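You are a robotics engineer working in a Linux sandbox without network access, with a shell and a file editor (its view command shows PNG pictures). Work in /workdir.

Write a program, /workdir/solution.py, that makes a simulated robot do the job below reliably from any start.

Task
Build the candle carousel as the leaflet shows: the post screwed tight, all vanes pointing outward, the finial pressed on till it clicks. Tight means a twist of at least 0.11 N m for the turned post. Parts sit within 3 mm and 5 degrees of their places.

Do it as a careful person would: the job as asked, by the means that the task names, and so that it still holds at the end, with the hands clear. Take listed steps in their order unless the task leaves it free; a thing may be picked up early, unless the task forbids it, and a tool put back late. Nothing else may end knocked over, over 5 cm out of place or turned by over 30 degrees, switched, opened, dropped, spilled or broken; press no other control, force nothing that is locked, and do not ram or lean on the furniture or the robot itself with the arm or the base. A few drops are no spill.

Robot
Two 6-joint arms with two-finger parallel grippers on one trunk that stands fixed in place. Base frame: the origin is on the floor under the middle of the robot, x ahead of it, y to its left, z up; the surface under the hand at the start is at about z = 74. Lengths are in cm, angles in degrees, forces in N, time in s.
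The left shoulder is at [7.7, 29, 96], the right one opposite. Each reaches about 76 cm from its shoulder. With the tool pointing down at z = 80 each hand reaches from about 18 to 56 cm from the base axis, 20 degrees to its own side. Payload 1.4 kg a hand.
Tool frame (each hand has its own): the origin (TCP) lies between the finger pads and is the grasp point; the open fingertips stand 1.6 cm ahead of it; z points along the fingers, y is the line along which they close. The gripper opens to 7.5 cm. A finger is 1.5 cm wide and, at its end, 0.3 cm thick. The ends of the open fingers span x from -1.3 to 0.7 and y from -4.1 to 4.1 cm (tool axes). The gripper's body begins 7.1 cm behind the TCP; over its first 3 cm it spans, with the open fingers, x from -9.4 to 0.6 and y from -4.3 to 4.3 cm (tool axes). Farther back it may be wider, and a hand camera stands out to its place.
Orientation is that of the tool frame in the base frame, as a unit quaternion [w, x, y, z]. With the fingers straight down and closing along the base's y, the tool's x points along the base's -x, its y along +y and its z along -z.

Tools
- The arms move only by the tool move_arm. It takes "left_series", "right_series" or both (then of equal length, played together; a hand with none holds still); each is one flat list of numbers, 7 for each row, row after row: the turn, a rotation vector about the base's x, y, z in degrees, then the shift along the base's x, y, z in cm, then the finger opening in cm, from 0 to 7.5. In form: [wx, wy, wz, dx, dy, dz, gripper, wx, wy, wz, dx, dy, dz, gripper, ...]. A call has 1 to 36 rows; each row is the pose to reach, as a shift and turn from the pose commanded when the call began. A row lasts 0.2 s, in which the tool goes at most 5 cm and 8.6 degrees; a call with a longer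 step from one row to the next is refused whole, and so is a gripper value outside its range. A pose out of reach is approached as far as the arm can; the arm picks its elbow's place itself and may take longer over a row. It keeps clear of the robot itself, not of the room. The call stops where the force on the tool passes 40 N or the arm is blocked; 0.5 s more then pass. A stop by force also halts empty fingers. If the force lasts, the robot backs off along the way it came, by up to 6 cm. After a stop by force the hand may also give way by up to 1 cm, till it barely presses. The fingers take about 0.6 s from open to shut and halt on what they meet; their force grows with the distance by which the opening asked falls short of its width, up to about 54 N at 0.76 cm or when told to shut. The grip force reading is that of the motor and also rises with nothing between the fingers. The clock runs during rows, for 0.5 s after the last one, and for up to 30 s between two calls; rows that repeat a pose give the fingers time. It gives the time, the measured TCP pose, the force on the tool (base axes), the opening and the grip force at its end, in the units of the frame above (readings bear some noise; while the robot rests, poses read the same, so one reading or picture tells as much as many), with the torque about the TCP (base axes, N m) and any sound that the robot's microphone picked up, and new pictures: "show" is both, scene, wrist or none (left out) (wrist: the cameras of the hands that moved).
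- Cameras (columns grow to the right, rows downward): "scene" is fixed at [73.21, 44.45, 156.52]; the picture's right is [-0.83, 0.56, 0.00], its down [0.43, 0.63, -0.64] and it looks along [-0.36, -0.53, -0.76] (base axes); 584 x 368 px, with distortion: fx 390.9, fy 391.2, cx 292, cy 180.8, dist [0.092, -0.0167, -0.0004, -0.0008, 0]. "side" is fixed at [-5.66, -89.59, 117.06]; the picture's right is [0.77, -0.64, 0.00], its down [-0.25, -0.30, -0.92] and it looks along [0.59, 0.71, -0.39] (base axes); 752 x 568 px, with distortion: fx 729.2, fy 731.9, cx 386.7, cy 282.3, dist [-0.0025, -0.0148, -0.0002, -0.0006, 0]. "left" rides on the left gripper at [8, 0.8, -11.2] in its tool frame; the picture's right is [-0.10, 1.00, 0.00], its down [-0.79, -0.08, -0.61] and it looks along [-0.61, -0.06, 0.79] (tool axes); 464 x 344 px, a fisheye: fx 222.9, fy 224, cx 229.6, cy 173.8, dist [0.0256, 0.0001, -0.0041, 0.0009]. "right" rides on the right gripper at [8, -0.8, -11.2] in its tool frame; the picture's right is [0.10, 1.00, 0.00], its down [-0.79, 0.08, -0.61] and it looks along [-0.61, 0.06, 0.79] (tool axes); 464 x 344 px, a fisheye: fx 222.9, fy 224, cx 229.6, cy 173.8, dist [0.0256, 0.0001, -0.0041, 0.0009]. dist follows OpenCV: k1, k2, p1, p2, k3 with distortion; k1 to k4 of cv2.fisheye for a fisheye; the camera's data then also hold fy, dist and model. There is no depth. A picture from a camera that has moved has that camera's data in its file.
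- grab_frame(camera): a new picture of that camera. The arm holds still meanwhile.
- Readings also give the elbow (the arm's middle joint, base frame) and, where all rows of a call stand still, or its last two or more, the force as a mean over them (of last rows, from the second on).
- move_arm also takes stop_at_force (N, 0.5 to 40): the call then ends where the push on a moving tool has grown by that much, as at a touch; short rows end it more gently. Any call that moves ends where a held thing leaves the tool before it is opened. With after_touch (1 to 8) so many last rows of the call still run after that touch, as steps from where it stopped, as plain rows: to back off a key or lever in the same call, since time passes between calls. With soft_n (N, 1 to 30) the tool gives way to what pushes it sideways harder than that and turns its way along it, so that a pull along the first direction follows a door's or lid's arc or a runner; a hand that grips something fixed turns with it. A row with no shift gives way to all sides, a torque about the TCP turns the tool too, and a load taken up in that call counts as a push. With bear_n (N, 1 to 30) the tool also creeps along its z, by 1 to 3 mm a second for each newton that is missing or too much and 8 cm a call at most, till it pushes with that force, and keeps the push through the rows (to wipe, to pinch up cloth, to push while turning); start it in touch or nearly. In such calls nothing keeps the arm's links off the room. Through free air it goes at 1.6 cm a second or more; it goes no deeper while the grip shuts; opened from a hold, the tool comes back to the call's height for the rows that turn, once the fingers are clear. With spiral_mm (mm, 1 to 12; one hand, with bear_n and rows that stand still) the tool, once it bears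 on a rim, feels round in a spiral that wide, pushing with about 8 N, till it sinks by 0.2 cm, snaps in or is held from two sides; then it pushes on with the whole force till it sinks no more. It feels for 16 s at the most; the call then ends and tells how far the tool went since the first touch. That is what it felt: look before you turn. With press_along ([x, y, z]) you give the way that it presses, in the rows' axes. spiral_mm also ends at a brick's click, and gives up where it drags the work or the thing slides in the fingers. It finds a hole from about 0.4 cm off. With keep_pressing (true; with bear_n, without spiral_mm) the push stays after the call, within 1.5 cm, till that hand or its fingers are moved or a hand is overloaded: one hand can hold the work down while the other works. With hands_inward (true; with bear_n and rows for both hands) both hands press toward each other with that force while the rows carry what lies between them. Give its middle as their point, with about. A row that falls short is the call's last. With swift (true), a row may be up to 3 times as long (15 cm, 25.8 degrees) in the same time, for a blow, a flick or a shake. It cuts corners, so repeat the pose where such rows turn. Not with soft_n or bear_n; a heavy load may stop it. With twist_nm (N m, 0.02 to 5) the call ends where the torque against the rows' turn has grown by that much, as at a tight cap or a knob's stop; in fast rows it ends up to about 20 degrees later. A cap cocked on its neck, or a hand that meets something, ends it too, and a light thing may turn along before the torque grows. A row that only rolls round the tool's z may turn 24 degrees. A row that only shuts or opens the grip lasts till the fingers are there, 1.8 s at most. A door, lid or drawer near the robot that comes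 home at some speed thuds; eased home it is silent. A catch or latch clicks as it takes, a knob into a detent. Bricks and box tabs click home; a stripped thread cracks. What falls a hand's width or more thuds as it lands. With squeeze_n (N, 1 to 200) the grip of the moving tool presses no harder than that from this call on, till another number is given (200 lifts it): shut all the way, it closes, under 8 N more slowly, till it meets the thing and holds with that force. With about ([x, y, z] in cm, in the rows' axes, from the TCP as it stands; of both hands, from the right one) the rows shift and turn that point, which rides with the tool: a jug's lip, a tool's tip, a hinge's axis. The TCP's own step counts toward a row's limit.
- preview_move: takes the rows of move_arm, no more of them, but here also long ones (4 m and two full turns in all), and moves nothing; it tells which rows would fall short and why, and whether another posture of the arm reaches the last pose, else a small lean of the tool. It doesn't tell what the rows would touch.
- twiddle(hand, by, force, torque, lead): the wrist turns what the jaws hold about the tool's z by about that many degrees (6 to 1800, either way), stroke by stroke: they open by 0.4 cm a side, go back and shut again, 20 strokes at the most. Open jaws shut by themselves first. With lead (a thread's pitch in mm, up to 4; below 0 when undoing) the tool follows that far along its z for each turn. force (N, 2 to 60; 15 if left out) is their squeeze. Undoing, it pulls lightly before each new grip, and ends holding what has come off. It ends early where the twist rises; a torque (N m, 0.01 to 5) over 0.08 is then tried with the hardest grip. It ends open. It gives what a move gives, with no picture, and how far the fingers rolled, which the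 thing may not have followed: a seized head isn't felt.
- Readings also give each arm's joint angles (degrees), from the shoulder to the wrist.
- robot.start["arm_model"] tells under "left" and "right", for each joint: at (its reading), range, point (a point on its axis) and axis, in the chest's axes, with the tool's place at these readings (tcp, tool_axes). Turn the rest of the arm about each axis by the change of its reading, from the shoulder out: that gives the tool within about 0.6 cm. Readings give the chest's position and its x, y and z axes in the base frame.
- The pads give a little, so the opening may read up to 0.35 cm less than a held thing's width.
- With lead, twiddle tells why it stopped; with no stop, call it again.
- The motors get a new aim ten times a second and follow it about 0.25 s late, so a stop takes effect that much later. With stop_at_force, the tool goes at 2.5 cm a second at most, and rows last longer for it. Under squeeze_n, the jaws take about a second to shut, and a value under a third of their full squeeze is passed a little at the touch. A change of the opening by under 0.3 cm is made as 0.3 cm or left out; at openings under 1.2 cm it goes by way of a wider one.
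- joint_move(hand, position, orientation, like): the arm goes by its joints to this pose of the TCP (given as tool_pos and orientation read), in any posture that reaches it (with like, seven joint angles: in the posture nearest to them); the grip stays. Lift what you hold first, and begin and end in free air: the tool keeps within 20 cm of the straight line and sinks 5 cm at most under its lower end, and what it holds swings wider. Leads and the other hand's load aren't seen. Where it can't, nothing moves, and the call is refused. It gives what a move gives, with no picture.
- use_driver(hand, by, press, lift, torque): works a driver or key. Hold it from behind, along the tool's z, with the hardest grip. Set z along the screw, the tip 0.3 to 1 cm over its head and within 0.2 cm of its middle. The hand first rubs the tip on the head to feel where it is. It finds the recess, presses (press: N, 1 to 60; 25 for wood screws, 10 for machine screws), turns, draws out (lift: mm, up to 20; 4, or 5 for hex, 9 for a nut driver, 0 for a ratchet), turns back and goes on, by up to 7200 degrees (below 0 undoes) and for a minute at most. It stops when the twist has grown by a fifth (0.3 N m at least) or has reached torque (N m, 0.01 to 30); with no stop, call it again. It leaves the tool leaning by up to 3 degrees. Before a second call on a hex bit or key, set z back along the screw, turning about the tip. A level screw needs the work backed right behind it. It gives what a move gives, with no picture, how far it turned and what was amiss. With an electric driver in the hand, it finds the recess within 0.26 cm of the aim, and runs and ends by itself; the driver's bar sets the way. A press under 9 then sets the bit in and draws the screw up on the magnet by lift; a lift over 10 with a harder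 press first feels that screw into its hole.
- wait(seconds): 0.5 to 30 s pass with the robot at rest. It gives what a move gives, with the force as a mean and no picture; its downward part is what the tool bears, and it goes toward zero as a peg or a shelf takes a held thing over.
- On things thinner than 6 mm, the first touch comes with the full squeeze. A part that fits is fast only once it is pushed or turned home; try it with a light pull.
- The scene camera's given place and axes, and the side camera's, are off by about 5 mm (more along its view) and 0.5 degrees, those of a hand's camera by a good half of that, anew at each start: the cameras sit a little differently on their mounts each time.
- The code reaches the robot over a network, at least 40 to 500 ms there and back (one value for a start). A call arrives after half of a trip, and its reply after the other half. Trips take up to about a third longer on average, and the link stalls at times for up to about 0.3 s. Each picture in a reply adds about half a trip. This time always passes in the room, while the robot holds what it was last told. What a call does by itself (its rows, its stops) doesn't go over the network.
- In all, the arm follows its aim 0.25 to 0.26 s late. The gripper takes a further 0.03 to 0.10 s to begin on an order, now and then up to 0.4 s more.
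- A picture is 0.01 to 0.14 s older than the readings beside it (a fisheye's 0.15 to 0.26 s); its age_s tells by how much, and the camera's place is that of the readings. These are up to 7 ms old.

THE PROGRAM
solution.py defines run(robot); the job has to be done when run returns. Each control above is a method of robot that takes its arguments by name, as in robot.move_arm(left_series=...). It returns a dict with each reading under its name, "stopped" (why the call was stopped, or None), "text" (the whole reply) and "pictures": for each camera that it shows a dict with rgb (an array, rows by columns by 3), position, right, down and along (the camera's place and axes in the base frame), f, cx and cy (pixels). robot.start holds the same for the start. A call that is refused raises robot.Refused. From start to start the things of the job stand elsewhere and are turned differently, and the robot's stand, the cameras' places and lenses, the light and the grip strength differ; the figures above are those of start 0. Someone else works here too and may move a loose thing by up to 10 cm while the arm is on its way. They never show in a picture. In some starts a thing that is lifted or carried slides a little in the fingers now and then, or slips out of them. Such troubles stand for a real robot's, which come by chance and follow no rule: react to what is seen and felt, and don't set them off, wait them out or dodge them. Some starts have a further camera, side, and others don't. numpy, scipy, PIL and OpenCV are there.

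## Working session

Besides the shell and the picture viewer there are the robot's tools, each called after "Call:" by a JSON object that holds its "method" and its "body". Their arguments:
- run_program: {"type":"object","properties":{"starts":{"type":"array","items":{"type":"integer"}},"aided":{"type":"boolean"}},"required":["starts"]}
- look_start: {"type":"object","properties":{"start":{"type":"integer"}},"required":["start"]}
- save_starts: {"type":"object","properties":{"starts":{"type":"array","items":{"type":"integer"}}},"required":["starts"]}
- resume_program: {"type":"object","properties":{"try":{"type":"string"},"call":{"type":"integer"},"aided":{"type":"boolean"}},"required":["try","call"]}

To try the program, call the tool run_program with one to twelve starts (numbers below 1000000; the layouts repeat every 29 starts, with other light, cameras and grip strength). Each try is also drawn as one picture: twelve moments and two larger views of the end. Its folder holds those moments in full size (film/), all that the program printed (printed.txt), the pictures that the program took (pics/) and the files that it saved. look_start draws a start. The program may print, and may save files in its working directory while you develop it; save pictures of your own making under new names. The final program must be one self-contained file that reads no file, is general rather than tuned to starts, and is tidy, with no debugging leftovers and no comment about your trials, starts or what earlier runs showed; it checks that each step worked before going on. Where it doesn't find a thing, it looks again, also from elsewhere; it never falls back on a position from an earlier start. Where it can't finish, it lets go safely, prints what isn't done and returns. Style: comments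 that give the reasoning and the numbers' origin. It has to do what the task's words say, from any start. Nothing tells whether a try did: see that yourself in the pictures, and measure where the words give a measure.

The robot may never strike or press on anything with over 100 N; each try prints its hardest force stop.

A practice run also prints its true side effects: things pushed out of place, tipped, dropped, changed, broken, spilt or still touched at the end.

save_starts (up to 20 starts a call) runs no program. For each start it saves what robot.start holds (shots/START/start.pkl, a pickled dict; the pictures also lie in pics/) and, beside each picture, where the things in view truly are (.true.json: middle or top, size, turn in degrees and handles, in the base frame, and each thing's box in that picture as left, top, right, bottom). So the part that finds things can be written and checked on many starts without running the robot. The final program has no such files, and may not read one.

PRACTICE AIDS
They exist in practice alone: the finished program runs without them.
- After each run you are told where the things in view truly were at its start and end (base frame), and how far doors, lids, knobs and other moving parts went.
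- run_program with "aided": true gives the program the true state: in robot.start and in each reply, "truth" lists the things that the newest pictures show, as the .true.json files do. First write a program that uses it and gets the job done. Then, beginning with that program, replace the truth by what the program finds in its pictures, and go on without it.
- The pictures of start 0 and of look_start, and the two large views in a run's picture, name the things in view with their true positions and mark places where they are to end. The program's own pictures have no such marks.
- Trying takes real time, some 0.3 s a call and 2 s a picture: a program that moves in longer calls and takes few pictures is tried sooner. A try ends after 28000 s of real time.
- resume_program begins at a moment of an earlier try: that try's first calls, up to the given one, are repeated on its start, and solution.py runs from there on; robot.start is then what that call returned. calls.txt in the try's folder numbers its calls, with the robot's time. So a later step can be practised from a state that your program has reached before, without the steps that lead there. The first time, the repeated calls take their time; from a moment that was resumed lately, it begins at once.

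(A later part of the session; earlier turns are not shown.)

View /workdir/runs/015_start0/shots.png

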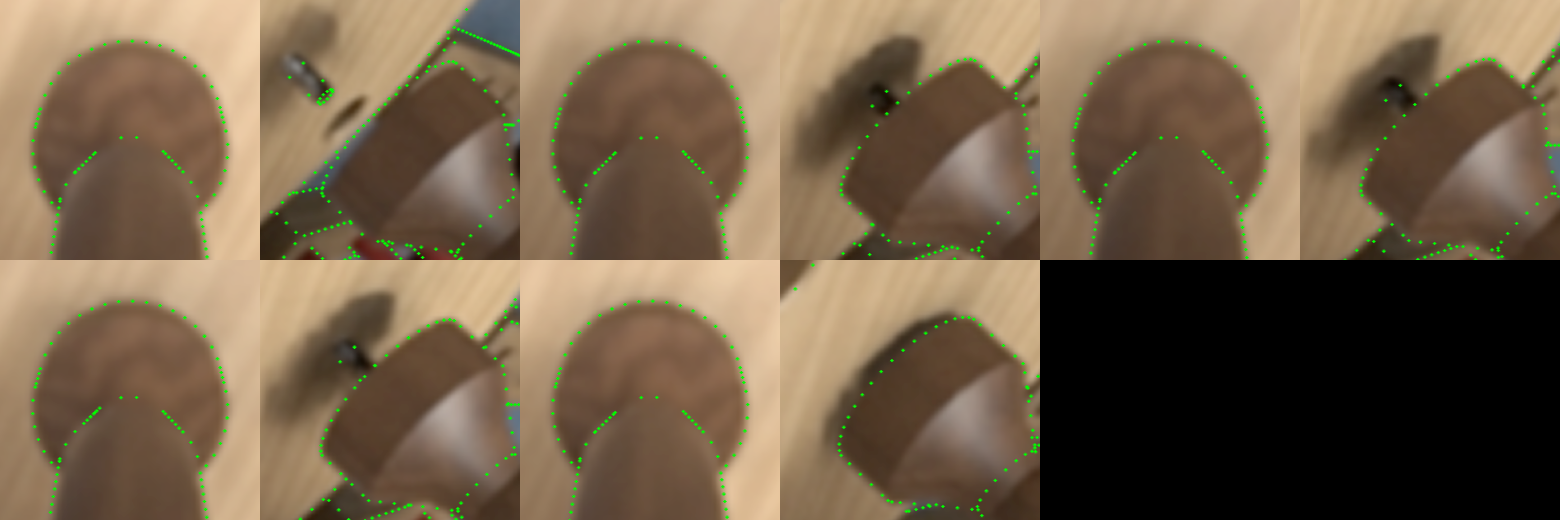

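```bash
cd /workdir && cat src/10_geometry.py src/20_kinematics.py src/30_arm.py
```

```text
import cv2
import numpy as np
from scipy import ndimage
from scipy.sparse.csgraph import dijkstra
from scipy.spatial import ConvexHull
from scipy.spatial.distance import cdist
from scipy.spatial.transform import Rotation

TABLE = 74.0    # height of the bench, from the task; the calibration refers the arms to it
X, Y, Z = range(3)
UP = np.array([0.0, 0.0, 1.0])


class Failed(Exception):
    """A step did not work; the caller looks again and retries, or gives up."""


# ---------------------------------------------------------------------------------------------
# Poses: 4 x 4 matrices, in cm and degrees. Most helpers take whole stacks of them.
# ---------------------------------------------------------------------------------------------

def norm(v):
    return np.sqrt((v * v).sum(-1))


def unit(v):
    v = np.asarray(v, float)
    return v / (norm(v)[..., None] + 1e-12)


def shift(x=0.0, y=0.0, z=0.0):
    T = np.zeros(np.broadcast(x, y, z).shape + (4, 4)) + np.eye(4)
    T[..., 0, 3], T[..., 1, 3], T[..., 2, 3] = x, y, z
    return T


def turn(axis, degrees):
    a = np.radians(degrees)
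    T = np.zeros(np.shape(a) + (4, 4)) + np.eye(4)
    i, j = (axis + 1) % 3, (axis + 2) % 3
    T[..., i, i] = T[..., j, j] = np.cos(a)
    T[..., j, i], T[..., i, j] = np.sin(a), -np.sin(a)
    return T


def frame(x, z, origin):
    """The pose with this z axis, and its x axis as near to x as can be."""
    z = unit(z)
    y = unit(np.cross(z, x))
    T = shift(*np.moveaxis(origin + 0 * y, -1, 0))
    T[..., :3, 0], T[..., :3, 1], T[..., :3, 2] = np.cross(y, z), y, z
    return T


def inverse(T):
    out = np.zeros(T.shape) + np.eye(4)
    out[..., :3, :3] = np.swapaxes(T[..., :3, :3], -1, -2)
    out[..., :3, 3:] = -out[..., :3, :3] @ T[..., :3, 3:]
    return out


def moved(T, points):
    return points @ np.swapaxes(T[..., :3, :3], -1, -2) + T[..., None, :3, 3]


def motion(step):
    """Six numbers (rotation vector in degrees, shift) as a pose."""
    step = np.asarray(step, float)
    T = shift(step[..., 3], step[..., 4], step[..., 5])
    T[..., :3, :3] = Rotation.from_rotvec(np.radians(step[..., :3])).as_matrix()
    return T


def numbers(T):
    """The inverse of motion()."""
    return np.concatenate([np.degrees(Rotation.from_matrix(T[..., :3, :3]).as_rotvec()), T[..., :3, 3]], -1)


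def between(A, B, count):
    """Poses on the straight way from A to B, without A."""
    return A @ motion(np.linspace(0, 1, count + 1)[1:, None] * numbers(inverse(A) @ B))


def angle(a, b):
    return np.degrees(np.arccos(np.clip((unit(a) * unit(b)).sum(-1), -1, 1)))


def grid(*axes):
    """All combinations of the given values, one flat array for each."""
    return [a.ravel() for a in np.meshgrid(*axes, indexing="ij")]


def spread(points, count):
    """So many of the points, each as far as can be from those before it."""
    chosen, far = [], norm(points - points.mean(0))
    for k in range(count):
        chosen.append(points[np.argmax(far)])
        far = np.minimum(far if k else np.inf, norm(points - chosen[-1]))
    return np.array(chosen)


# ---------------------------------------------------------------------------------------------
# Convex solids. They answer two questions: what would touch, and what hides what.
# ---------------------------------------------------------------------------------------------

class Solids:
    SIDES = 18      # enough for a 16-sided drum with its two ends

    def __init__(self, planes, balls):
        self.planes, self.balls = planes, balls     # n.p <= d for each plane; bounding spheres

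    @classmethod
    def around(cls, *clouds):
        """One convex hull for each cloud of corner points."""
        planes, balls = np.zeros((len(clouds), cls.SIDES, 4)), np.zeros((len(clouds), 4))
        for k, cloud in enumerate(clouds):
            cloud = np.asarray(cloud, float)
            faces = ConvexHull(cloud).equations[:, :3]
            faces = faces[np.triu(faces @ faces.T > 0.9999, 1).sum(0) == 0]
            # Spare planes box the hull in, which keeps distances honest beyond sharp edges.
            normals = np.resize(np.vstack([faces, np.eye(3), -np.eye(3)]), (cls.SIDES, 3))
            planes[k] = np.c_[normals, (normals @ cloud.T).max(1)]
            middle = (cloud.min(0) + cloud.max(0)) / 2
            balls[k] = np.r_[middle, norm(cloud - middle).max()]
        return cls(planes, balls)

    @classmethod
    def join(cls, many):
        many = [cls.around()] + list(many)
        return cls(np.concatenate([s.planes for s in many]), np.concatenate([s.balls for s in many]))

    def at(self, T):
        normals = self.planes[..., :3] @ T[:3, :3].T
        planes = np.concatenate([normals, (self.planes[..., 3] + normals @ T[:3, 3])[..., None]], -1)
        return Solids(planes, np.c_[moved(T, self.balls[:, :3]), self.balls[:, 3]])

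    def grown(self, by):
        return Solids(self.planes + [0, 0, 0, by], self.balls + [0, 0, 0, 2 * by])

    def clearance(self, balls, reach=3.0):
        """Least distance, up to reach, for each set of spheres (..., n, 4)."""
        flat = balls.reshape(-1, 4)
        out = np.full(len(flat), reach)
        for at in range(0, len(flat), 4000):
            part = flat[at:at + 4000]
            i, j = np.nonzero(cdist(part[:, :3], self.balls[:, :3]) < part[:, 3:] + self.balls[:, 3] + reach)
            planes = self.planes[j]
            depth = ((planes[..., :3] @ part[i, :3, None])[..., 0] - planes[..., 3]).max(1)
            np.minimum.at(out, at + i, depth - part[i, 3])
        return out.reshape(balls.shape[:-1]).min(-1)

    def hide(self, points, eye):
        """Which points have a solid between them and the eye."""
        to_ball, to_point = self.balls[:, :3] - eye, points - eye
        along = unit(to_point) @ to_ball.T
        i, j = np.nonzero(((to_ball ** 2).sum(1) - np.maximum(along, 0) ** 2 < self.balls[:, 3] ** 2)
                          & (along - self.balls[:, 3] < norm(to_point)[:, None]))
        planes = self.planes[j]
        a = (planes[..., :3] @ points[i, :, None])[..., 0] - planes[..., 3] + 0.03
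        b = (self.planes[..., :3] @ eye - self.planes[..., 3] + 0.03)[j]
        cut = a / np.where(a == b, 1e-9, a - b)
        enters = np.where(a > 0, np.where(b > 0, 2, cut), 0).max(1)
        leaves = np.where((a <= 0) & (b > 0), cut, 1).min(1)
        out = np.zeros(len(points), bool)
        out[i[enters < leaves]] = True
        return out


def box(xs, ys, zs):
    return np.stack(grid(xs, ys, zs), -1).astype(float)


def circle(radius, z, count=16, phase=0.0):
    a = (np.arange(count) + phase) * 2 * np.pi / count
    return np.c_[radius * np.cos(a), radius * np.sin(a), np.full(count, z)]


def drum(radius, z0, z1):
    return np.vstack([circle(radius, z0), circle(radius, z1)])


def spheres(points, radius=0.0):
    points = np.asarray(points, float)
    return np.c_[points, np.full(len(points), radius)]


def carried(T, balls):
    """Spheres moved by a pose or by a stack of poses."""
    points = moved(T, balls[..., :3])
    return np.concatenate([points, np.broadcast_to(balls[..., 3:], points.shape[:-1] + (1,))], -1)


# ---------------------------------------------------------------------------------------------
# The arms' build. Link lengths and joint ranges are those of robot.start["arm_model"].
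# ---------------------------------------------------------------------------------------------

SIDES = {"left": 1, "right": -1}
UPPER_ARM, FOREARM, WRIST_LINK, HAND = 26.4, (24.5, 0.0, 6.0), 7.4, (16.63, 0.0, -4.4)
# The range that is planned in: room is left for the servo's offsets, and the wrist keeps away
# from its stretched ends, where the tool pose no longer tells the joints apart.
PLAN_RANGE = np.array([[-80, -35, 8, -82, 14, -110], [95, 105, 160, 82, 166, 110]], float)


def links(side, q):
    """The frames of the five links and of the tool, for joint angles (..., 6)."""
    out = [shift(6, 30 * side, 96) @ turn(Z, -side * q[..., 0])]
    out.append(out[-1] @ shift(x=2) @ turn(Y, q[..., 1]))
    out.append(out[-1] @ shift(z=UPPER_ARM) @ turn(Y, q[..., 2] - 90))
    out.append(out[-1] @ shift(*FOREARM) @ turn(Y, q[..., 3]))
    out.append(out[-1] @ shift(x=WRIST_LINK) @ turn(Z, side * (q[..., 4] - 90)))
    out.append(out[-1] @ turn(X, -side * q[..., 5]) @ (shift(*HAND) @ turn(Y, 90)))
    return out


def joints_for(side, T):
    """Joint angles for tool poses, elbow up; NaN where a pose is too far."""
    wrist = T[..., :3, 3] - HAND[0] * T[..., :3, 2] + HAND[2] * T[..., :3, 0] - [6, 30 * side, 96]
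    swing = np.arctan2(wrist[..., 1], wrist[..., 0])
    M = turn(Z, -np.degrees(swing)) @ T @ turn(Y, -90)
    pitch = np.arctan2(-M[..., 2, 0], M[..., 0, 0])
    out = np.hypot(wrist[..., 0], wrist[..., 1]) - 2 - WRIST_LINK * np.cos(pitch)
    up = wrist[..., 2] + WRIST_LINK * np.sin(pitch)
    span = np.hypot(out, up)
    cosine = (UPPER_ARM ** 2 + span ** 2 - np.dot(FOREARM, FOREARM)) / (2 * UPPER_ARM * span)
    upper = np.arctan2(up, out) + np.arccos(np.where(np.abs(cosine) < 1, cosine, np.nan))
    fore = np.arctan2(FOREARM[2], FOREARM[0]) - np.arctan2(up - UPPER_ARM * np.sin(upper),
                                                           out - UPPER_ARM * np.cos(upper))
    return np.degrees(np.stack([-side * swing, np.pi / 2 - upper, fore + upper,
                                (pitch - fore + np.pi) % (2 * np.pi) - np.pi,
                                np.pi / 2 + side * np.arcsin(np.clip(M[..., 1, 0], -1, 1)),
                                -side * np.arctan2(-M[..., 1, 2], M[..., 1, 1])], -1))


def joint_axes(side, q):
    """A point on each joint's axis, and the axis' direction; both (..., 6, 3)."""
    F = links(side, q)
    points = [f[..., :3, 3] for f in F[:5]] + [F[4][..., :3, 3]]
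    axes = [-side * F[0][..., :3, 2]] + [f[..., :3, 1] for f in F[1:4]]
    axes += [side * F[4][..., :3, 2], -side * F[4][..., :3, 0]]
    return np.stack(points, -2), np.stack(axes, -2)


def weight_torques(side, q):
    """About what the arm's own weight asks of each joint, in N m. Light arms bend under it."""
    F = links(side, q)
    points, axes = joint_axes(side, q)
    out = np.zeros(np.shape(q))
    for link, newtons, centre in ((1, 14.4, (0, 0, 13)), (2, 9.6, (12, 0, 5.4)), (3, 8.5, (6.3, 0, 0.3)),
                                  (4, 5.4, (7.5, 0, 0))):
        lever = (F[link] @ np.r_[centre, 1])[..., None, :3] - points
        torque = newtons * (lever[..., 0] * axes[..., 1] - lever[..., 1] * axes[..., 0]) / 100
        out[..., :link + 1] += torque[..., :link + 1]
    return out


def spare_range(q):
    """Degrees left to the nearest end of the planned range; below 0 for a pose out of reach."""
    return np.nan_to_num(np.minimum(q - PLAN_RANGE[0], PLAN_RANGE[1] - q).min(-1), nan=-99.0)


def read_pose(reply, name):
    w, x, y, z = reply[name + "_orientation"]
    T = shift(*reply[name + "_tool_pos"])
    T[:3, :3] = Rotation.from_quat([x, y, z, w]).as_matrix()
    return T


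# A finger in cross sections: (z, its back's x, its thickness), measured in the hand cameras'
# pictures and rounded up to the task's figures. Its front is straight, at x = FINGER_FRONT.
FINGER = ((1.55, -0.7, 0.3), (0.23, -1.85, 0.45), (-1.27, -2.8, 0.7), (-3.2, -4.6, 1.5), (-5.6, -9.0, 2.5))
FINGER_FRONT = 0.65


def finger_clouds():
    """Corner points of the +y finger's convex pieces, its pad at y = 0."""
    ring = [box((back, FINGER_FRONT), (0, thick), (z,)) for z, back, thick in FINGER]
    return [np.vstack(pair) for pair in zip(ring, ring[1:])]


def finger_points():
    """Points on the +y finger's skin, densest at the tip."""
    z, back, thick = np.array(FINGER[::-1]).T
    return np.vstack([box(np.linspace(np.interp(at, z, back), FINGER_FRONT, across),
                          (0, np.interp(at, z, thick)), (at,))
                      for at, across in ((1.55, 3), (0.9, 4), (0.23, 4), (-0.6, 4), (-1.5, 4), (-2.6, 4),
                                         (-4.0, 4), (-5.6, 4))])


FINGER_SOLIDS, FINGER_POINTS = Solids.around(*finger_clouds()), spheres(finger_points())
MIRROR = np.diag([1.0, -1.0, 1.0, 1.0])
# The gripper's body, its motor and the camera's boom (tool frame), as solids and as spheres.
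BODY_SOLIDS = Solids.around(box((-9.6, 0.9), (-5.2, 5.2), (-10.2, -5.6)), drum(3.6, -17, -10) + [-4.4, 0, 0])
CAMERA_SOLIDS = Solids.around(box((6.2, 9.9), (-2.3, 2.3), (-13.2, -9.6)), box((-1, 7), (-1.3, 1.3), (-13, -10.4)))
BODY_SPHERES = np.vstack([spheres(box((-8.2, -5.7, -3.1, -0.5), (-3.9, -1.3, 1.3, 3.9), (-7.2, -9.2)), 1.7),
                          spheres(box((-4.4,), (0,), (-11.5, -14, -16.6)), 4.0),
                          spheres(box((1, 2.8, 4.6), (0,), (-11.7,)), 1.3), [[8.1, 0, -11.4, 2.4]]])
# Upper arm, forearm and the link to the wrist, each in its own frame.
LINK_SOLIDS = {1: Solids.around(box((-4, 4), (-5, 5), (0, 30.5))),
               2: Solids.around(box((-3.5, 27.5), (-4.5, 4.5), (1.5, 9.5))),
               3: Solids.around(box((0, 10.5), (-3.8, 3.8), (-3.5, 7.5)))}
LINK_SPHERES = {1: spheres(box((0,), (0,), (20, 26.4)), 5.0),
                2: spheres(box((3, 8.5, 14, 19.5, 24.5), (0,), (6,)), 4.4),
                3: spheres([(3, 0, 2), (7.4, 0, 4.5)], 4.0)}
# The robot's slab, its mast and the two shoulders.
TRUNK = Solids.around(box((-15, 17.5), (-43, 43), (70, 86)), drum(4, 86, 170) + [-2, 0, 0],
                      drum(7, 86, 101) + [6, 30, 0], drum(7, 86, 101) + [6, -30, 0])


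def hand_solids(gap, camera=True):
    finger = FINGER_SOLIDS.at(shift(y=gap / 2))
    return Solids.join([finger, finger.at(MIRROR), BODY_SOLIDS] + [CAMERA_SOLIDS] * camera)


def hand_spheres(gap):
    """The hand at one opening or at many. All but the fingers is padded, as it is known less well."""
    finger = FINGER_POINTS + np.multiply.outer(gap, [0, 0.5, 0, 0])[..., None, :]
    body = np.broadcast_to(BODY_SPHERES + [0, 0, 0, 0.4], np.shape(gap) + BODY_SPHERES.shape)
    return np.concatenate([finger, finger * [1, -1, 1, 1], body], -2)


# ---------------------------------------------------------------------------------------------
# One arm: where it truly is, and how to bring it somewhere in spite of its soft, sticky joints.
# ---------------------------------------------------------------------------------------------

# What lies between the motors' readings and the camera, fitted anew at each start: the stand's
# tilt and place, the joints' zeros, their bend per N m, the camera's seat, and the gears' play.
STAND, ZERO, BEND, SEAT, PLAY = (slice(6 * k, 6 * k + 6) for k in range(5))
USUAL_ERRORS = np.r_[np.zeros(12), 0, 0.02, 0.05, 0.6, 0.5, 0, np.zeros(6), -0.15, -0.06, -0.04, -0.12, -0.15, -0.11]
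ERROR_SPREAD = np.r_[1.0, 1.2, 0.4, 0.4, 0.4, 0.5, 0.8, 1.2, 1.2, 2, 2, 3, 1e-3, 0.05, 0.08, 0.3, 0.3, 1e-3,
                     0.3, 0.3, 0.3, 0.25, 0.25, 0.4, np.full(6, 0.05)]
# A moving joint trails its aim by about so many degrees (friction over stiffness).
FRICTION = np.array([0.48, 1.6, 1.05, 1.0, 0.9, 0.7])
STIFFNESS = np.radians([80, 80, 80, 10, 10, 10])    # N m per degree
ROW_CM, ROW_DEGREES, ROWS = 4.8, 8.2, 36            # just inside move_arm's limits


class Arm:
    def __init__(self, name, start):
        self.name, self.side = name, SIDES[name]
        self.errors = USUAL_ERRORS.copy()
        self.mount = inverse(read_pose(start, name)) @ picture_pose(start["pictures"][name])
        self.play = np.zeros(6)
        self.take(start)
        self.aim = self.read.copy()                     # the commanded pose, as joint angles
        self.lead = np.array([-FRICTION, FRICTION])     # aim less reading while moving down, up
        self.grip = self.gap                            # the commanded opening
        self.fix = np.eye(4)                            # what the last look nearby adds to the model
        self.held, self.grasp = None, None              # the part in the hand, and in which grasp
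        self.astray = False                             # whether the commanded pose is in doubt

    def take(self, reply):
        self.read = joints_for(self.side, read_pose(reply, self.name))
        self.gap = reply[self.name + "_finger_gap"]

    def bent(self, q, play, errors):
        return errors[..., ZERO] + errors[..., BEND] * weight_torques(self.side, q) + errors[..., PLAY] * play

    def stand(self, errors):
        return shift(6, 30 * self.side, 96) @ motion(errors[..., STAND]) @ shift(-6, -30 * self.side, -96)

    def camera_for(self, read, play, errors):
        tool = self.stand(errors) @ links(self.side, read + self.bent(read, play, errors))[-1]
        return tool @ self.mount @ motion(errors[..., SEAT])

    @property
    def camera(self):
        """The camera's pose in the tool frame."""
        return self.mount @ motion(self.errors[SEAT])

    @property
    def joints(self):
        """The true joint angles. All planning is done in these."""
        return self.read + self.bent(self.read, self.play, self.errors)

    @property
    def pose(self):
        return self.frames(self.joints)[-1]

    def frames(self, joints):
        stand = self.fix @ self.stand(self.errors)
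        return [stand @ F for F in links(self.side, joints)]

    def solve(self, T):
        return joints_for(self.side, inverse(self.fix @ self.stand(self.errors)) @ T)

    def spheres(self, joints, gap=None, load=None):
        """The arm at these joint angles, with a load (spheres in the tool frame), as spheres."""
        F = self.frames(joints)
        hand = [hand_spheres(self.gap if gap is None else gap)] + ([] if load is None else [load])
        return np.concatenate([carried(F[-1], balls) for balls in hand]
                              + [carried(F[k], LINK_SPHERES[k]) for k in LINK_SPHERES], -2)

    def solids(self, joints=None, gap=None, camera=True):
        F = self.frames(self.joints if joints is None else joints)
        return Solids.join([hand_solids(self.gap if gap is None else gap, camera).at(F[-1])]
                           + [solids.at(F[k]) for k, solids in LINK_SOLIDS.items()])

    def rows(self, aims):
        """Tool poses for these aims, with as many more between them as the row limits ask."""
        aims = np.vstack([self.aim, aims])
        while True:
            T = links(self.side, aims)[-1]
            step = numbers(inverse(T[:-1]) @ T[1:])
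            long = np.flatnonzero((norm(step[:, :3]) > ROW_DEGREES) | (norm(step[:, 3:]) > ROW_CM))
            if not len(long):
                return aims[1:]
            aims = np.insert(aims, long + 1, (aims[long] + aims[long + 1]) / 2, axis=0)

    def series(self, aims):
        T, now = links(self.side, aims)[-1], links(self.side, self.aim)[-1]
        rows = np.c_[numbers(T @ inverse(now))[:, :3], T[:, :3, 3] - now[:3, 3], np.full(len(T), self.grip)]
        return {self.name + "_series": rows.ravel().tolist()}

    def aims_for(self, path):
        """Aims that lead each joint by its friction, in whichever way it has to move.

        Also returns the way (-1, 0, 1) in which each joint moves last, and how far it runs so."""
        aims, way, run = [], np.zeros(6), np.zeros(6)
        at, idle = self.joints, self.aim - self.read
        for joints in path:
            step = np.where(np.abs(joints - at) > 0.02, joints - at, 0)
            run = np.where(step * way < 0, 0, run) + np.abs(step)
            way, at = np.where(step != 0, np.sign(step), way), at + step
            lead = np.where(way > 0, self.lead[1], self.lead[0])
            # A joint that stuck at its last try needs that lead and more to break away.
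            lead = np.where((way * (idle - lead) > 0) & (way * (idle - lead) < 0.6) & (run < 0.5), idle, lead)
            bent = self.bent(at - self.errors[ZERO], np.where(way == 0, self.play, way), self.errors)
            aims.append(np.where(way == 0, self.aim, at - bent + lead))
        return np.array(aims), way, run


def picture_pose(picture):
    return frame(np.array(picture["right"], float), picture["along"], np.array(picture["position"], float))
```

```bash
cd /workdir && cat src/40_shapes.py src/50_vision.py
```

```text
# ---------------------------------------------------------------------------------------------
# The parts' shapes. Their sizes were measured by fitting these models to many calibrated pictures.
# ---------------------------------------------------------------------------------------------

SMOOTH, CREASE, RIM = range(3)      # a smooth edge shows only as an outline; a rim is a hole's


class Shape:
    """Edges to look for in pictures, convex solids, and points on the skin."""

    def __init__(self, spacing=0.3):
        self.spacing, self.edges, self.clouds = spacing, [], []

    def edge(self, points, along, face, other_face, sharp):
        self.edges.append(np.hstack(np.broadcast_arrays(points, along, face, other_face)
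                                    + (np.full((len(points), 1), sharp),)))

    def ring(self, centre, radius, face, other_face, sharp):
        """A circle round z; its two faces' normals are given as (outward, upward)."""
        out = circle(1, 0, max(12, int(2 * np.pi * radius / self.spacing)), 0.5)
        self.edge(centre + radius * out, np.cross(UP, out), face[0] * out + face[1] * UP,
                  other_face[0] * out + other_face[1] * UP, sharp)
        return self

    def turned(self, *profile):
        """A body of revolution from its (radius, z) profile, bottom to top."""
        profile = np.array(profile, float)
        rise = np.diff(profile, axis=0)
        face = unit(np.c_[rise[:, 1], -rise[:, 0]])
        for k in range(1, len(rise)):
            self.ring(profile[k, 1] * UP, profile[k, 0], face[k - 1], face[k], int(face[k - 1] @ face[k] < 0.7))
        for k in np.flatnonzero(rise[:, 1] > 0.01):
            count = max(1, int(norm(rise[k]) / self.spacing))
            for part in (np.arange(count) + 0.5) / count:
                self.edge(circle(*(profile[k] + part * rise[k]), 32), circle(*unit(rise[k]), 32),
                          circle(*face[k], 32, -0.5), circle(*face[k], 32, 0.5), SMOOTH)
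            self.clouds.append(np.vstack([circle(*profile[k]), circle(*profile[k + 1])]))
        return self

    def prism(self, corners, z0, z1, T=np.eye(4)):
        """A convex outline, counter-clockwise, raised from z0 to z1 and then moved by T."""
        corners = np.c_[corners, np.zeros(len(corners))] @ T[:3, :3].T + T[:3, 3]
        up, sides = T[:3, 2], np.roll(corners, -1, 0) - corners
        faces, thick = unit(np.cross(sides, up)), z1 - z0 > 0.5
        for k, side in enumerate(sides):
            count = max(2, int(norm(side) / self.spacing))
            line = corners[k] + (np.arange(count)[:, None] + 0.5) / count * side
            self.edge(line + z0 * up, unit(side), faces[k], -up, int(thick))
            self.edge(line + z1 * up, unit(side), faces[k], up, int(thick))
            if thick:
                heights = z0 + (np.arange(4)[:, None] + 0.5) / 4 * (z1 - z0)
                self.edge(corners[k] + heights * up, up, faces[k - 1], faces[k], CREASE)
        self.clouds.append(np.vstack([corners + z0 * up, corners + z1 * up]))
        return self

    def block(self, half_x, half_y, z0, z1, T=np.eye(4)):
        return self.prism([(-half_x, -half_y), (half_x, -half_y), (half_x, half_y), (-half_x, half_y)], z0, z1, T)

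    def round_holes(self, poses, radius):
        for T in poses:
            self.ring(T[:3, 3], radius, (0, 1), (-1, 0), RIM)
        return self

    def square_holes(self, poses, half):
        for T in (poses[:, None] @ turn(Z, [0, 90, 180, 270])).reshape(-1, 4, 4):
            self.edge(moved(T, box((half,), (-half / 2, 0, half / 2), (0,))), T[:3, 1], UP, -T[:3, 0], RIM)
        return self

    def done(self, steel_from=np.inf):
        edges = np.vstack(self.edges)
        self.points, self.along, self.face, self.other_face = np.split(edges[:, :12], 4, axis=1)
        self.sharp = edges[:, 12].astype(int)
        self.solids = Solids.around(*self.clouds)
        _, one_per_cell = np.unique(np.round(self.points / 0.6), axis=0, return_index=True)
        self.skin = spheres(self.points[one_per_cell])
        self.middle = (self.points.min(0) + self.points.max(0)) / 2
        self.size = norm(self.points - self.middle).max()
        halo = self.points + 0.8 * unit(self.face + self.other_face)
        self.halo = spread(halo[self.solids.clearance(spheres(halo)[:, None]) > 0.55], 50)
        self.marks = spread(self.points[self.points[:, 2] < steel_from], 40)     # steel mirrors the mat
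        return self


BASE_TOP, STUD_TOP, HUB_TOP, HUB_BOSS, POST_TIP, PEG = 1.7, 3.0, 1.8, 3.9, 16.76, 1.43
DISH, CUP_TOP = 1.12, 3.25
BASE_HOLES = turn(Z, 45 + 90 * np.arange(4)) @ shift(7.2, 0, BASE_TOP)
HUB_HOLES = turn(Z, 60 * np.arange(6)) @ shift(3.1, 0, HUB_TOP)
# A vane's origin is the top of its peg, its x runs along the blade, which is pitched about x.
BLADE = shift(z=0.83) @ turn(X, 31.5)
BLADE_OUTLINE = [(0.69, -0.52), (6.58, -2.07), (7.77, -1.48), (8.27, 0), (7.77, 1.48), (6.58, 2.07), (0.69, 0.52)]
# The bench's origin is the middle of its front edge. Three racks are screwed to it.
BENCH_DEPTH, BENCH_HALF_WIDTH = 66.9, 64.8
RACKS = ((shift(10.8, -28.8), 1.8, 15.0, 2.1), (shift(10.8, 28.8), 2.0, 13.5, 1.5), (shift(19.8, 28.8), 1.8, 13.5, 2.1))
VANE_RACK_HOLES = shift(10.8, -28.8 + 5.2 * (np.arange(6) - 2.5), 2.1)
SOCKET_RACK_HOLES = shift(10.8, 28.8 + 7.2 * (np.arange(4) - 1.5), 1.5)
TAPER_RACK_SEATS = shift(19.8, 28.8 + 7.2 * (np.arange(4) - 1.5), 0.6)
# What must only be kept clear of: the leaflet on its stand, the goods along the bench's back, and
# the walls behind and left of the bench.
FURNITURE = Solids.around([(42, -1.5, 0), (36.8, -43.7, 0), (58.2, -3, 28), (52.8, -45.6, 28), (62.5, -4, 0), (57, -46, 0)],
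                          box((54, 70), (-70, 70), (0, 13)), box((BENCH_DEPTH, 90), (-80, 80), (0, 90)),
                          box((-40, 90), (BENCH_HALF_WIDTH + 3, 90), (0, 90)))


def bench_shape():
    shape = Shape(0.7)
    for T, half_x, half_y, height in RACKS:
        shape.block(half_x, half_y, 0, height, T)
    front = box((0,), np.linspace(-60, 60, 100), (0,))
    shape.edge(front, np.eye(3)[Y], UP, unit([0.01, 0, -1]), SMOOTH)
    return shape.square_holes(VANE_RACK_HOLES, 0.54).round_holes(SOCKET_RACK_HOLES, 1.02).done()


SHAPES = {
    "bench": bench_shape(),
    "base": Shape(0.5).turned((0, 0), (9.5, 0), (9.5, BASE_TOP), (0, BASE_TOP))
                      .turned((0.23, BASE_TOP), (0.23, STUD_TOP), (0, STUD_TOP)).round_holes(BASE_HOLES, 0.92).done(1.8),
    "hub": Shape().turned((0, 0), (4.2, 0), (4.2, HUB_TOP), (1.19, HUB_TOP), (1.19, HUB_BOSS), (0.38, HUB_BOSS),
                          (0.38, 4.75), (0, 4.75)).square_holes(HUB_HOLES, 0.54).done(),
    "post": Shape().turned((0, 0), (2.09, 0), (2.09, 1.42), (0.88, 3.01), (1.31, 4.93), (1.32, 11.15), (0.99, 12.33),
                           (1.07, 13.4), (0.23, 14.17), (0.22, POST_TIP), (0, POST_TIP)).done(14),
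    "vane": Shape().block(0.69, 0.59, 0, 1.72).block(0.47, 0.47, -PEG, 0).prism(BLADE_OUTLINE, -0.1, 0.1, BLADE).done(),
    "socket": Shape().turned((0, 0), (0.85, 0), (0.85, DISH), (1.75, DISH), (1.87, 1.32), (0.88, 1.2), (0.88, 3.05),
                             (0.93, CUP_TOP), (0, CUP_TOP)).round_holes([shift(z=CUP_TOP)], 0.78).done(),
    "taper": Shape().turned((0, 0), (0.68, 0), (0.68, 5.3), (0.5, 5.85), (0.1, 6.35), (0, 6.35)).done(),
    "finial": Shape().turned((0, 0), (1.05, 0), (1.1, 0.8), (1.14, 1.5), (0.93, 2.3), (0.52, 3.3), (0.06, 4.0),
                             (0, 4.0)).done(),
}
COUNTS = {"base": 1, "hub": 1, "post": 1, "taper": 4, "socket": 4, "finial": 1, "vane": 6}
# How parts come to lie on the bench top, as the pictures show them.
LIES = {"vane": shift(z=0.69) @ turn(Y, -8) @ turn(X, -82.5), "post": shift(z=2.08) @ turn(Y, 95),
        "finial": shift(z=1.45) @ turn(Y, 101), "taper": shift(z=0.68) @ turn(Y, 90)}


# Doubts about a pose: tilts and turn in degrees, shifts in cm. In a grip (tool axes) the pads
# settle one shift and two turns; the rest can slide.
STANDING, LYING = np.array([0.3, 0.3, 8, 0.5, 0.5, 0.02]), np.array([6, 6, 8, 0.5, 0.5, 0.3])
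GRIPPED = np.array([1.5, 6, 1.5, 0.25, 0.1, 0.25])


class Thing:
    def __init__(self, kind, pose):
        self.kind, self.shape, self.pose = kind, SHAPES[kind], pose
        self.in_hand = None     # its pose in the tool frame while a hand holds it
        self.fitted = False     # whether it sits in its place in the carousel
        self.tries = 0          # how often handling it has failed

    @property
    def middle(self):
        return moved(self.pose, self.shape.middle[None])[0]

    @property
    def tilt(self):
        return angle(self.pose[:3, 2], UP)

    @property
    def doubt(self):
        """How far it may be from where it is thought to be, as six spreads (see adjust)."""
        if self.in_hand is not None:
            return GRIPPED
        return STANDING if self.tilt < 1 and abs(self.pose[2, 3] - TABLE) < 0.1 else LYING

    def solids(self):
        return self.shape.solids.at(self.pose)


# ---------------------------------------------------------------------------------------------
# Seeing: the shapes' edges are laid over the hand cameras' pictures and shifted till they fit.
# ---------------------------------------------------------------------------------------------

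# How far a camera may be from where the calibrated arm puts it, in degrees and cm.
CAMERA_DOUBT = np.array([0.15, 0.15, 0.15, 0.08, 0.08, 0.08])


class View:
    """One picture of a hand camera, with the state of the robot when it was taken."""

    def __init__(self, picture, arm, other_arm):
        self.image = cv2.GaussianBlur(np.ascontiguousarray(picture["rgb"][..., :3]), (0, 0), 0.6)
        self.focal = np.array([picture["f"], picture.get("fy", picture["f"])])
        self.centre, self.dist = np.array([picture["cx"], picture["cy"]]), np.array(picture["dist"], float)
        self.arm, self.read, self.play, self.gap = arm, arm.read.copy(), arm.play.copy(), arm.gap
        self.fix, self.slip = arm.fix, np.zeros(6)
        self.place()
        robot = Solids.join([arm.solids(camera=False), other_arm.solids(), TRUNK])
        self.robot = robot.at(inverse(arm.pose @ arm.camera))

    def place(self):
        self.model = self.fix @ self.arm.camera_for(self.read, self.play, self.arm.errors)
        self.pose = self.model @ motion(self.slip)

    def project(self, P):
        """Pixels for points in the camera's frame (OpenCV's fisheye model)."""
        r = np.hypot(P[..., 0], P[..., 1]) + 1e-9
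        t = np.arctan2(r, P[..., 2])
        t2, k = np.minimum(t * t, 2.5), self.dist
        bend = t * (1 + t2 * (k[0] + t2 * (k[1] + t2 * (k[2] + t2 * k[3]))))
        return P[..., :2] * (bend / r)[..., None] * self.focal + self.centre

    def framed(self, P, uv):
        """Whether points lie in the picture and in the lens' sharp circle, 66 degrees round."""
        size = np.array(self.image.shape[1::-1])
        return ((uv > 4) & (uv < size - 5)).all(-1) & (P[..., 2] > 0.4 * norm(P))

    def sample(self, uv):
        """Colours at pixels (rows, columns, 2)."""
        uv = uv.astype(np.float32)
        return cv2.remap(self.image, uv[..., 0], uv[..., 1], cv2.INTER_LINEAR,
                         borderMode=cv2.BORDER_REPLICATE).astype(np.float32)

    def colours(self, points):
        """The colours at points of the room, and whether each is in the picture, clear of the robot."""
        P = moved(inverse(self.pose), points)
        uv = self.project(P)
        seen = self.framed(P, uv)
        seen[seen] = ~self.robot.hide(P[seen], np.zeros(3))
        pixel = np.where(seen[:, None], uv + 0.5, 0).astype(int)
        return self.image[pixel[:, 1], pixel[:, 0]].astype(np.float32), seen

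    def open_mat(self):
        """For each pixel, how many pixels off the nearest one is that doesn't show the mat."""
        mat = is_mat(self.image.astype(np.float32)).astype(np.uint8)
        mat = cv2.morphologyEx(mat, cv2.MORPH_CLOSE, np.ones((2, 2), np.uint8))
        across, down = np.radians(grid(np.arange(-70, 71, 1.5), np.arange(-54, 55, 1.5)))
        off = np.hypot(across, down)
        rays = 150 * np.c_[np.sinc(off / np.pi) * across, np.sinc(off / np.pi) * down, np.cos(off)]
        for u, v in self.project(rays[self.robot.hide(rays, np.zeros(3))]):    # black plastic can look blue
            cv2.circle(mat, (int(u), int(v)), 9, 0, -1)
        return cv2.distanceTransform(mat, cv2.DIST_L2, 3)

    def outline(self, thing, scene):
        """The thing's visible edges: their points (camera frame), pixels, outward normals, and
        which of them lie on its outline."""
        shape, A = thing.shape, inverse(self.pose) @ thing.pose
        sight = unit(inverse(A)[:3, 3] - shape.points)
        a, b = (sight * shape.face).sum(1), (sight * shape.other_face).sum(1)
        outer = (a * b < 0) & (shape.sharp != RIM)
        k = np.flatnonzero(outer | ((shape.sharp == CREASE) & (a > 0.1) & (b > 0.1)) | ((shape.sharp == RIM) & (a > 0.3)))
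        P = moved(A, shape.points[k] + 0.04 * sight[k])
        uv = self.project(P)
        keep = self.framed(P, uv)
        keep[keep] = ~self.robot.hide(P[keep], np.zeros(3))
        keep[keep] = ~scene.hide(moved(self.pose, P[keep]), self.pose[:3, 3])
        k, P, uv = k[keep], P[keep], uv[keep]
        along = unit(self.project(P + 0.02 * shape.along[k] @ A[:3, :3].T) - uv)
        normal = np.c_[along[:, 1], -along[:, 0]]
        outward = self.project(P + 0.02 * unit(shape.face[k] + shape.other_face[k]) @ A[:3, :3].T) - uv
        return P, uv, normal * np.where((normal * outward).sum(1) < 0, -1, 1)[:, None], outer[k]

    def edges(self, uv, normal, outer, reach):
        """How far along each normal the picture's edge lies, and how clear it is (0 to 1).

        Beyond 3 pixels the nearest edge is often a wrong one, so the outline is first shifted as a
        whole to where it meets most."""
        steps = np.arange(-reach - 2, reach + 3)
        line = uv[:, None] + normal[:, None] * steps[:, None]
        aside = 0.8 * np.c_[normal[:, 1], -normal[:, 0]][:, None]
        a, b = self.sample(line + aside), self.sample(line - aside)
        colour = (a + b) / 2
        step = norm(colour[:, 2:] - colour[:, :-2])
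        clear = np.maximum(step - norm(a - b)[:, 1:-1] - 3, 0)[:, 1:-1]
        clear = clear / (clear + 10) * ~(outer[:, None] & is_mat(colour[:, :-4]) & is_mat(colour[:, 1:-3]))
        steps, rows, expected = steps[2:-2], np.arange(len(uv)), np.zeros(len(uv))
        if reach > 3:
            moves = np.stack(grid(steps, steps), -1)
            moves = moves[norm(moves) <= reach]
            met = clear[rows, np.rint(moves @ normal.T).astype(int) + reach].mean(1)
            expected = normal @ moves[np.argmax(met * (1 - 0.25 * (norm(moves) / reach) ** 2))]
        peak = (step[:, 1:-1] >= step[:, :-2]) & (step[:, 1:-1] >= step[:, 2:])
        score = clear * peak * np.exp(-0.5 * ((steps - expected[:, None]) / min(2.0, reach / 2)) ** 2)
        k = score.argmax(1)
        before, at, after = step[rows, k], step[rows, k + 1], step[rows, k + 2]
        offset = steps[k] + np.clip(0.5 * (before - after) / np.minimum(before - 2 * at + after, -1e-6), -0.5, 0.5)
        agrees = 1 / (1 + ((offset - expected) / min(2.0, reach / 2.5)) ** 2) ** 2
        return offset, (clear * peak)[rows, k], agrees

    def slopes(self, P, normal):
        """Pixels along the normals for each cm that the points move (camera frame)."""
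        uv = self.project(P)
        return np.stack([((self.project(P + 1e-3 * e) - uv) * normal).sum(1) * 1e3 for e in np.eye(3)], 1)


def is_mat(rgb):
    """The bench's mat is blue and all the parts are warm; this holds in shade and under a colour cast."""
    return rgb[..., 2] - rgb[..., 0] > 0.06 * (rgb[..., 2] + rgb[..., 0] + 15)


def twist_slopes(F, points, slopes):
    """How the edges move for a small motion() in the frame F."""
    local = slopes @ F[:3, :3]
    return np.c_[np.radians(np.cross(moved(inverse(F), points), local)), local]


def support(views, thing, scene):
    """The share of a thing's visible edges that the pictures bear out, and how many there are."""
    found = total = 0
    for view in views:
        _, uv, normal, outer = view.outline(thing, scene)
        if len(uv):
            offset, clear, _ = view.edges(uv, normal, outer, 2)
            weight = np.where(outer, 1.0, 0.4)      # a crease shows only in a favourable light
            found += (weight * np.minimum(clear * 2.5, 1) * np.exp(-0.5 * (offset / 0.9) ** 2)).sum()
            total += weight.sum()
    return found / max(total, 1e-9), total


def adjust(views, doubts, things, reaches, landmarks=(), beliefs=None, camera_doubt=CAMERA_DOUBT):
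    """Fit the poses of the things in doubts, and the cameras' own, to the pictures' edges.

    doubts gives each such thing's six spreads; landmarks count as known; things may hide others.
    With beliefs, {arm: (mean, information)}, the arms' errors are fitted too; with no camera_doubt
    the cameras stay as they are. Each of the reaches is one round's search range in pixels."""
    free, arms = list(doubts), list(beliefs or ())
    first = 6 * (len(views) + len(free))
    holder = {view.arm.held: k for k, view in enumerate(views) if view.arm.held is not None}
    start = {t: t.in_hand if t in holder else t.pose for t in free}
    pivot = {t: np.eye(4) if t in holder else shift(*t.middle) for t in free}
    state = np.zeros((len(free), 6))

    def place():
        for view in views:
            view.place()
        for t, x in zip(free, state):
            setattr(t, "in_hand" if t in holder else "pose", pivot[t] @ motion(x) @ inverse(pivot[t]) @ start[t])
        for t, k in holder.items():
            t.pose = views[k].pose @ inverse(views[k].arm.camera) @ t.in_hand

    place()
    for reach in reaches:
        H = np.zeros((first + 30 * len(arms),) * 2)
        g = np.zeros(len(H))
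        scene = Solids.join(t.solids() for t in things)
        for k, view in enumerate(views):
            own = 6 * k + np.arange(6)
            if view.arm in arms:
                nudged = view.fix @ view.arm.camera_for(view.read, view.play, view.arm.errors + 1e-3 * np.eye(30))
                chain = numbers(inverse(view.model) @ nudged).T * 1e3
            for t in free + list(landmarks):
                if angle(t.middle - view.pose[:3, 3], view.pose[:3, 2]) > 75 and t.shape.size < 6:
                    continue
                P, uv, normal, outer = view.outline(t, scene)
                if len(P) < 6:
                    continue
                offset, clear, agrees = view.edges(uv, normal, outer, reach)
                # Half a pixel of noise; neighbours along an edge err alike, so many count as 80.
                weight = clear * agrees * min(1, 80 / len(P)) / 0.5 ** 2
                points, slopes = moved(view.pose, P), view.slopes(P, normal) @ view.pose[:3, :3].T
                blocks = [(own, -twist_slopes(view.pose, points, slopes))]
                if view.arm in arms:
                    blocks.append((first + 30 * arms.index(view.arm) + np.arange(30), blocks[0][1] @ chain))
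                if t in holder:
                    blocks.append((6 * holder[t] + np.arange(6), twist_slopes(views[holder[t]].pose, points, slopes)))
                if t in doubts:
                    F = t.pose @ inverse(t.in_hand) if t in holder else shift(*t.middle)
                    blocks.append((6 * (len(views) + free.index(t)) + np.arange(6), twist_slopes(F, points, slopes)))
                index, J = np.concatenate([b[0] for b in blocks]), np.hstack([b[1] for b in blocks])
                np.add.at(H, np.ix_(index, index), J.T @ (J * weight[:, None]))
                np.add.at(g, index, J.T @ (weight * offset))
        now = np.concatenate([view.slip for view in views] + list(state))
        if camera_doubt is None:
            now[:6 * len(views)] = 0
        spreads = [np.full(6, 1e-5) if camera_doubt is None else camera_doubt] * len(views)
        firm = np.concatenate(spreads + [doubts[t] for t in free]) ** -2.0
        firm /= 1 + (now ** 2 * firm) / 16      # a belief that proves far off is given up by degrees
        H[np.arange(first), np.arange(first)] += firm
        g[:first] -= firm * now
        for k, arm in enumerate(arms):
            part = slice(first + 30 * k, first + 30 * k + 30)
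            H[part, part] += beliefs[arm][1]
            g[part] -= beliefs[arm][1] @ (arm.errors - beliefs[arm][0])
        step = np.linalg.solve(H, g)
        for k, view in enumerate(views):
            view.slip = view.slip + step[6 * k:6 * k + 6]
        state += step[6 * len(views):first].reshape(len(free), 6)
        for k, arm in enumerate(arms):
            arm.errors = arm.errors + step[first + 30 * k:first + 30 * k + 30]
        place()


def seat_from_fingers(views):
    """How the camera sits on its hand, from the outline of the dark fingers in its pictures.

    Returns a belief about the arm's errors, as a mean and an information matrix."""
    outer = [(0.63, 0.17, 1.51), (0.63, 0.67, -1.27), (0.63, 2.13, -4.8)]
    inner = [(-0.69, 0, 1.51), (-1.84, 0, 0.23), (-4.03, 0, -3.2)]
    lines = [(*pair, 10, (0, 1, 0)) for pair in zip(outer, outer[1:])] + [((0.56, 0.05, 1.51), (0.56, 0.2, 1.51), 3, UP)]
    lines += [(*pair, 9, (-1, 0, 0)) for pair in zip(inner, inner[1:])]
    model = np.array([(np.add(a, part * np.subtract(b, a)), unit(np.subtract(b, a)), out)
                      for a, b, count, out in lines for part in (np.arange(count) + 0.5) / count])
    seat, prior = np.zeros(6), np.diag(ERROR_SPREAD[SEAT] ** -2.0)
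    for reach in (18, 18, 18, 18, 8, 8, 8, 4, 4, 4):
        H, g = prior.copy(), -prior @ seat
        for view in views:
            edge = model + np.array([[0, view.gap / 2, 0], [0, 0, 0], [0, 0, 0]])
            edge = np.vstack([edge, edge * [1, -1, 1]])
            A = inverse(view.arm.mount @ motion(seat))
            P = moved(A, edge[:, 0])
            uv = view.project(P)
            along, out = (view.project(P + 0.02 * edge[:, k] @ A[:3, :3].T) - uv for k in (1, 2))
            normal = unit(np.c_[along[:, 1], -along[:, 0]])
            normal *= np.sign((normal * out).sum(1))[:, None]
            steps, rows = np.arange(-reach, reach + 1), np.arange(len(P))
            colour = view.sample(uv[:, None] + normal[:, None] * np.arange(-reach - 4, reach + 5)[:, None])
            light, tinted = colour.max(2), np.ptp(colour, axis=2) > 14
            rise = light[:, 2:] - light[:, :-2]
            fits = (rise[:, 3:-3] >= np.maximum(rise[:, 2:-4], rise[:, 4:-2])) & ~tinted[:, :-8] & tinted[:, 8:]
            score = (fits & (light[:, :-8] < 100)) * np.clip(rise[:, 3:-3], 0, 40) * np.exp(-(steps / reach) ** 2 * 1.5)
            k = score.argmax(1)
            before, at, after = rise[rows, k + 2], rise[rows, k + 3], rise[rows, k + 4]
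            offset = steps[k] + np.clip(0.5 * (before - after) / np.minimum(before - 2 * at + after, -1e-6), -0.5, 0.5)
            weight = (score.max(1) > 0) * np.clip((at - 8) / 15, 0, 1) / (1 + (offset * 3 / reach) ** 2) ** 2
            weight /= 0.3 ** 2 * len(views)
            J = -twist_slopes(np.eye(4), P, view.slopes(P, normal))
            H += J.T @ (J * weight[:, None])
            g += J.T @ (weight * offset)
        seat += np.linalg.solve(H, g)
    mean, information = USUAL_ERRORS.copy(), np.diag(ERROR_SPREAD ** -2.0)
    mean[SEAT], information[SEAT, SEAT] = seat, H
    return mean, information
```

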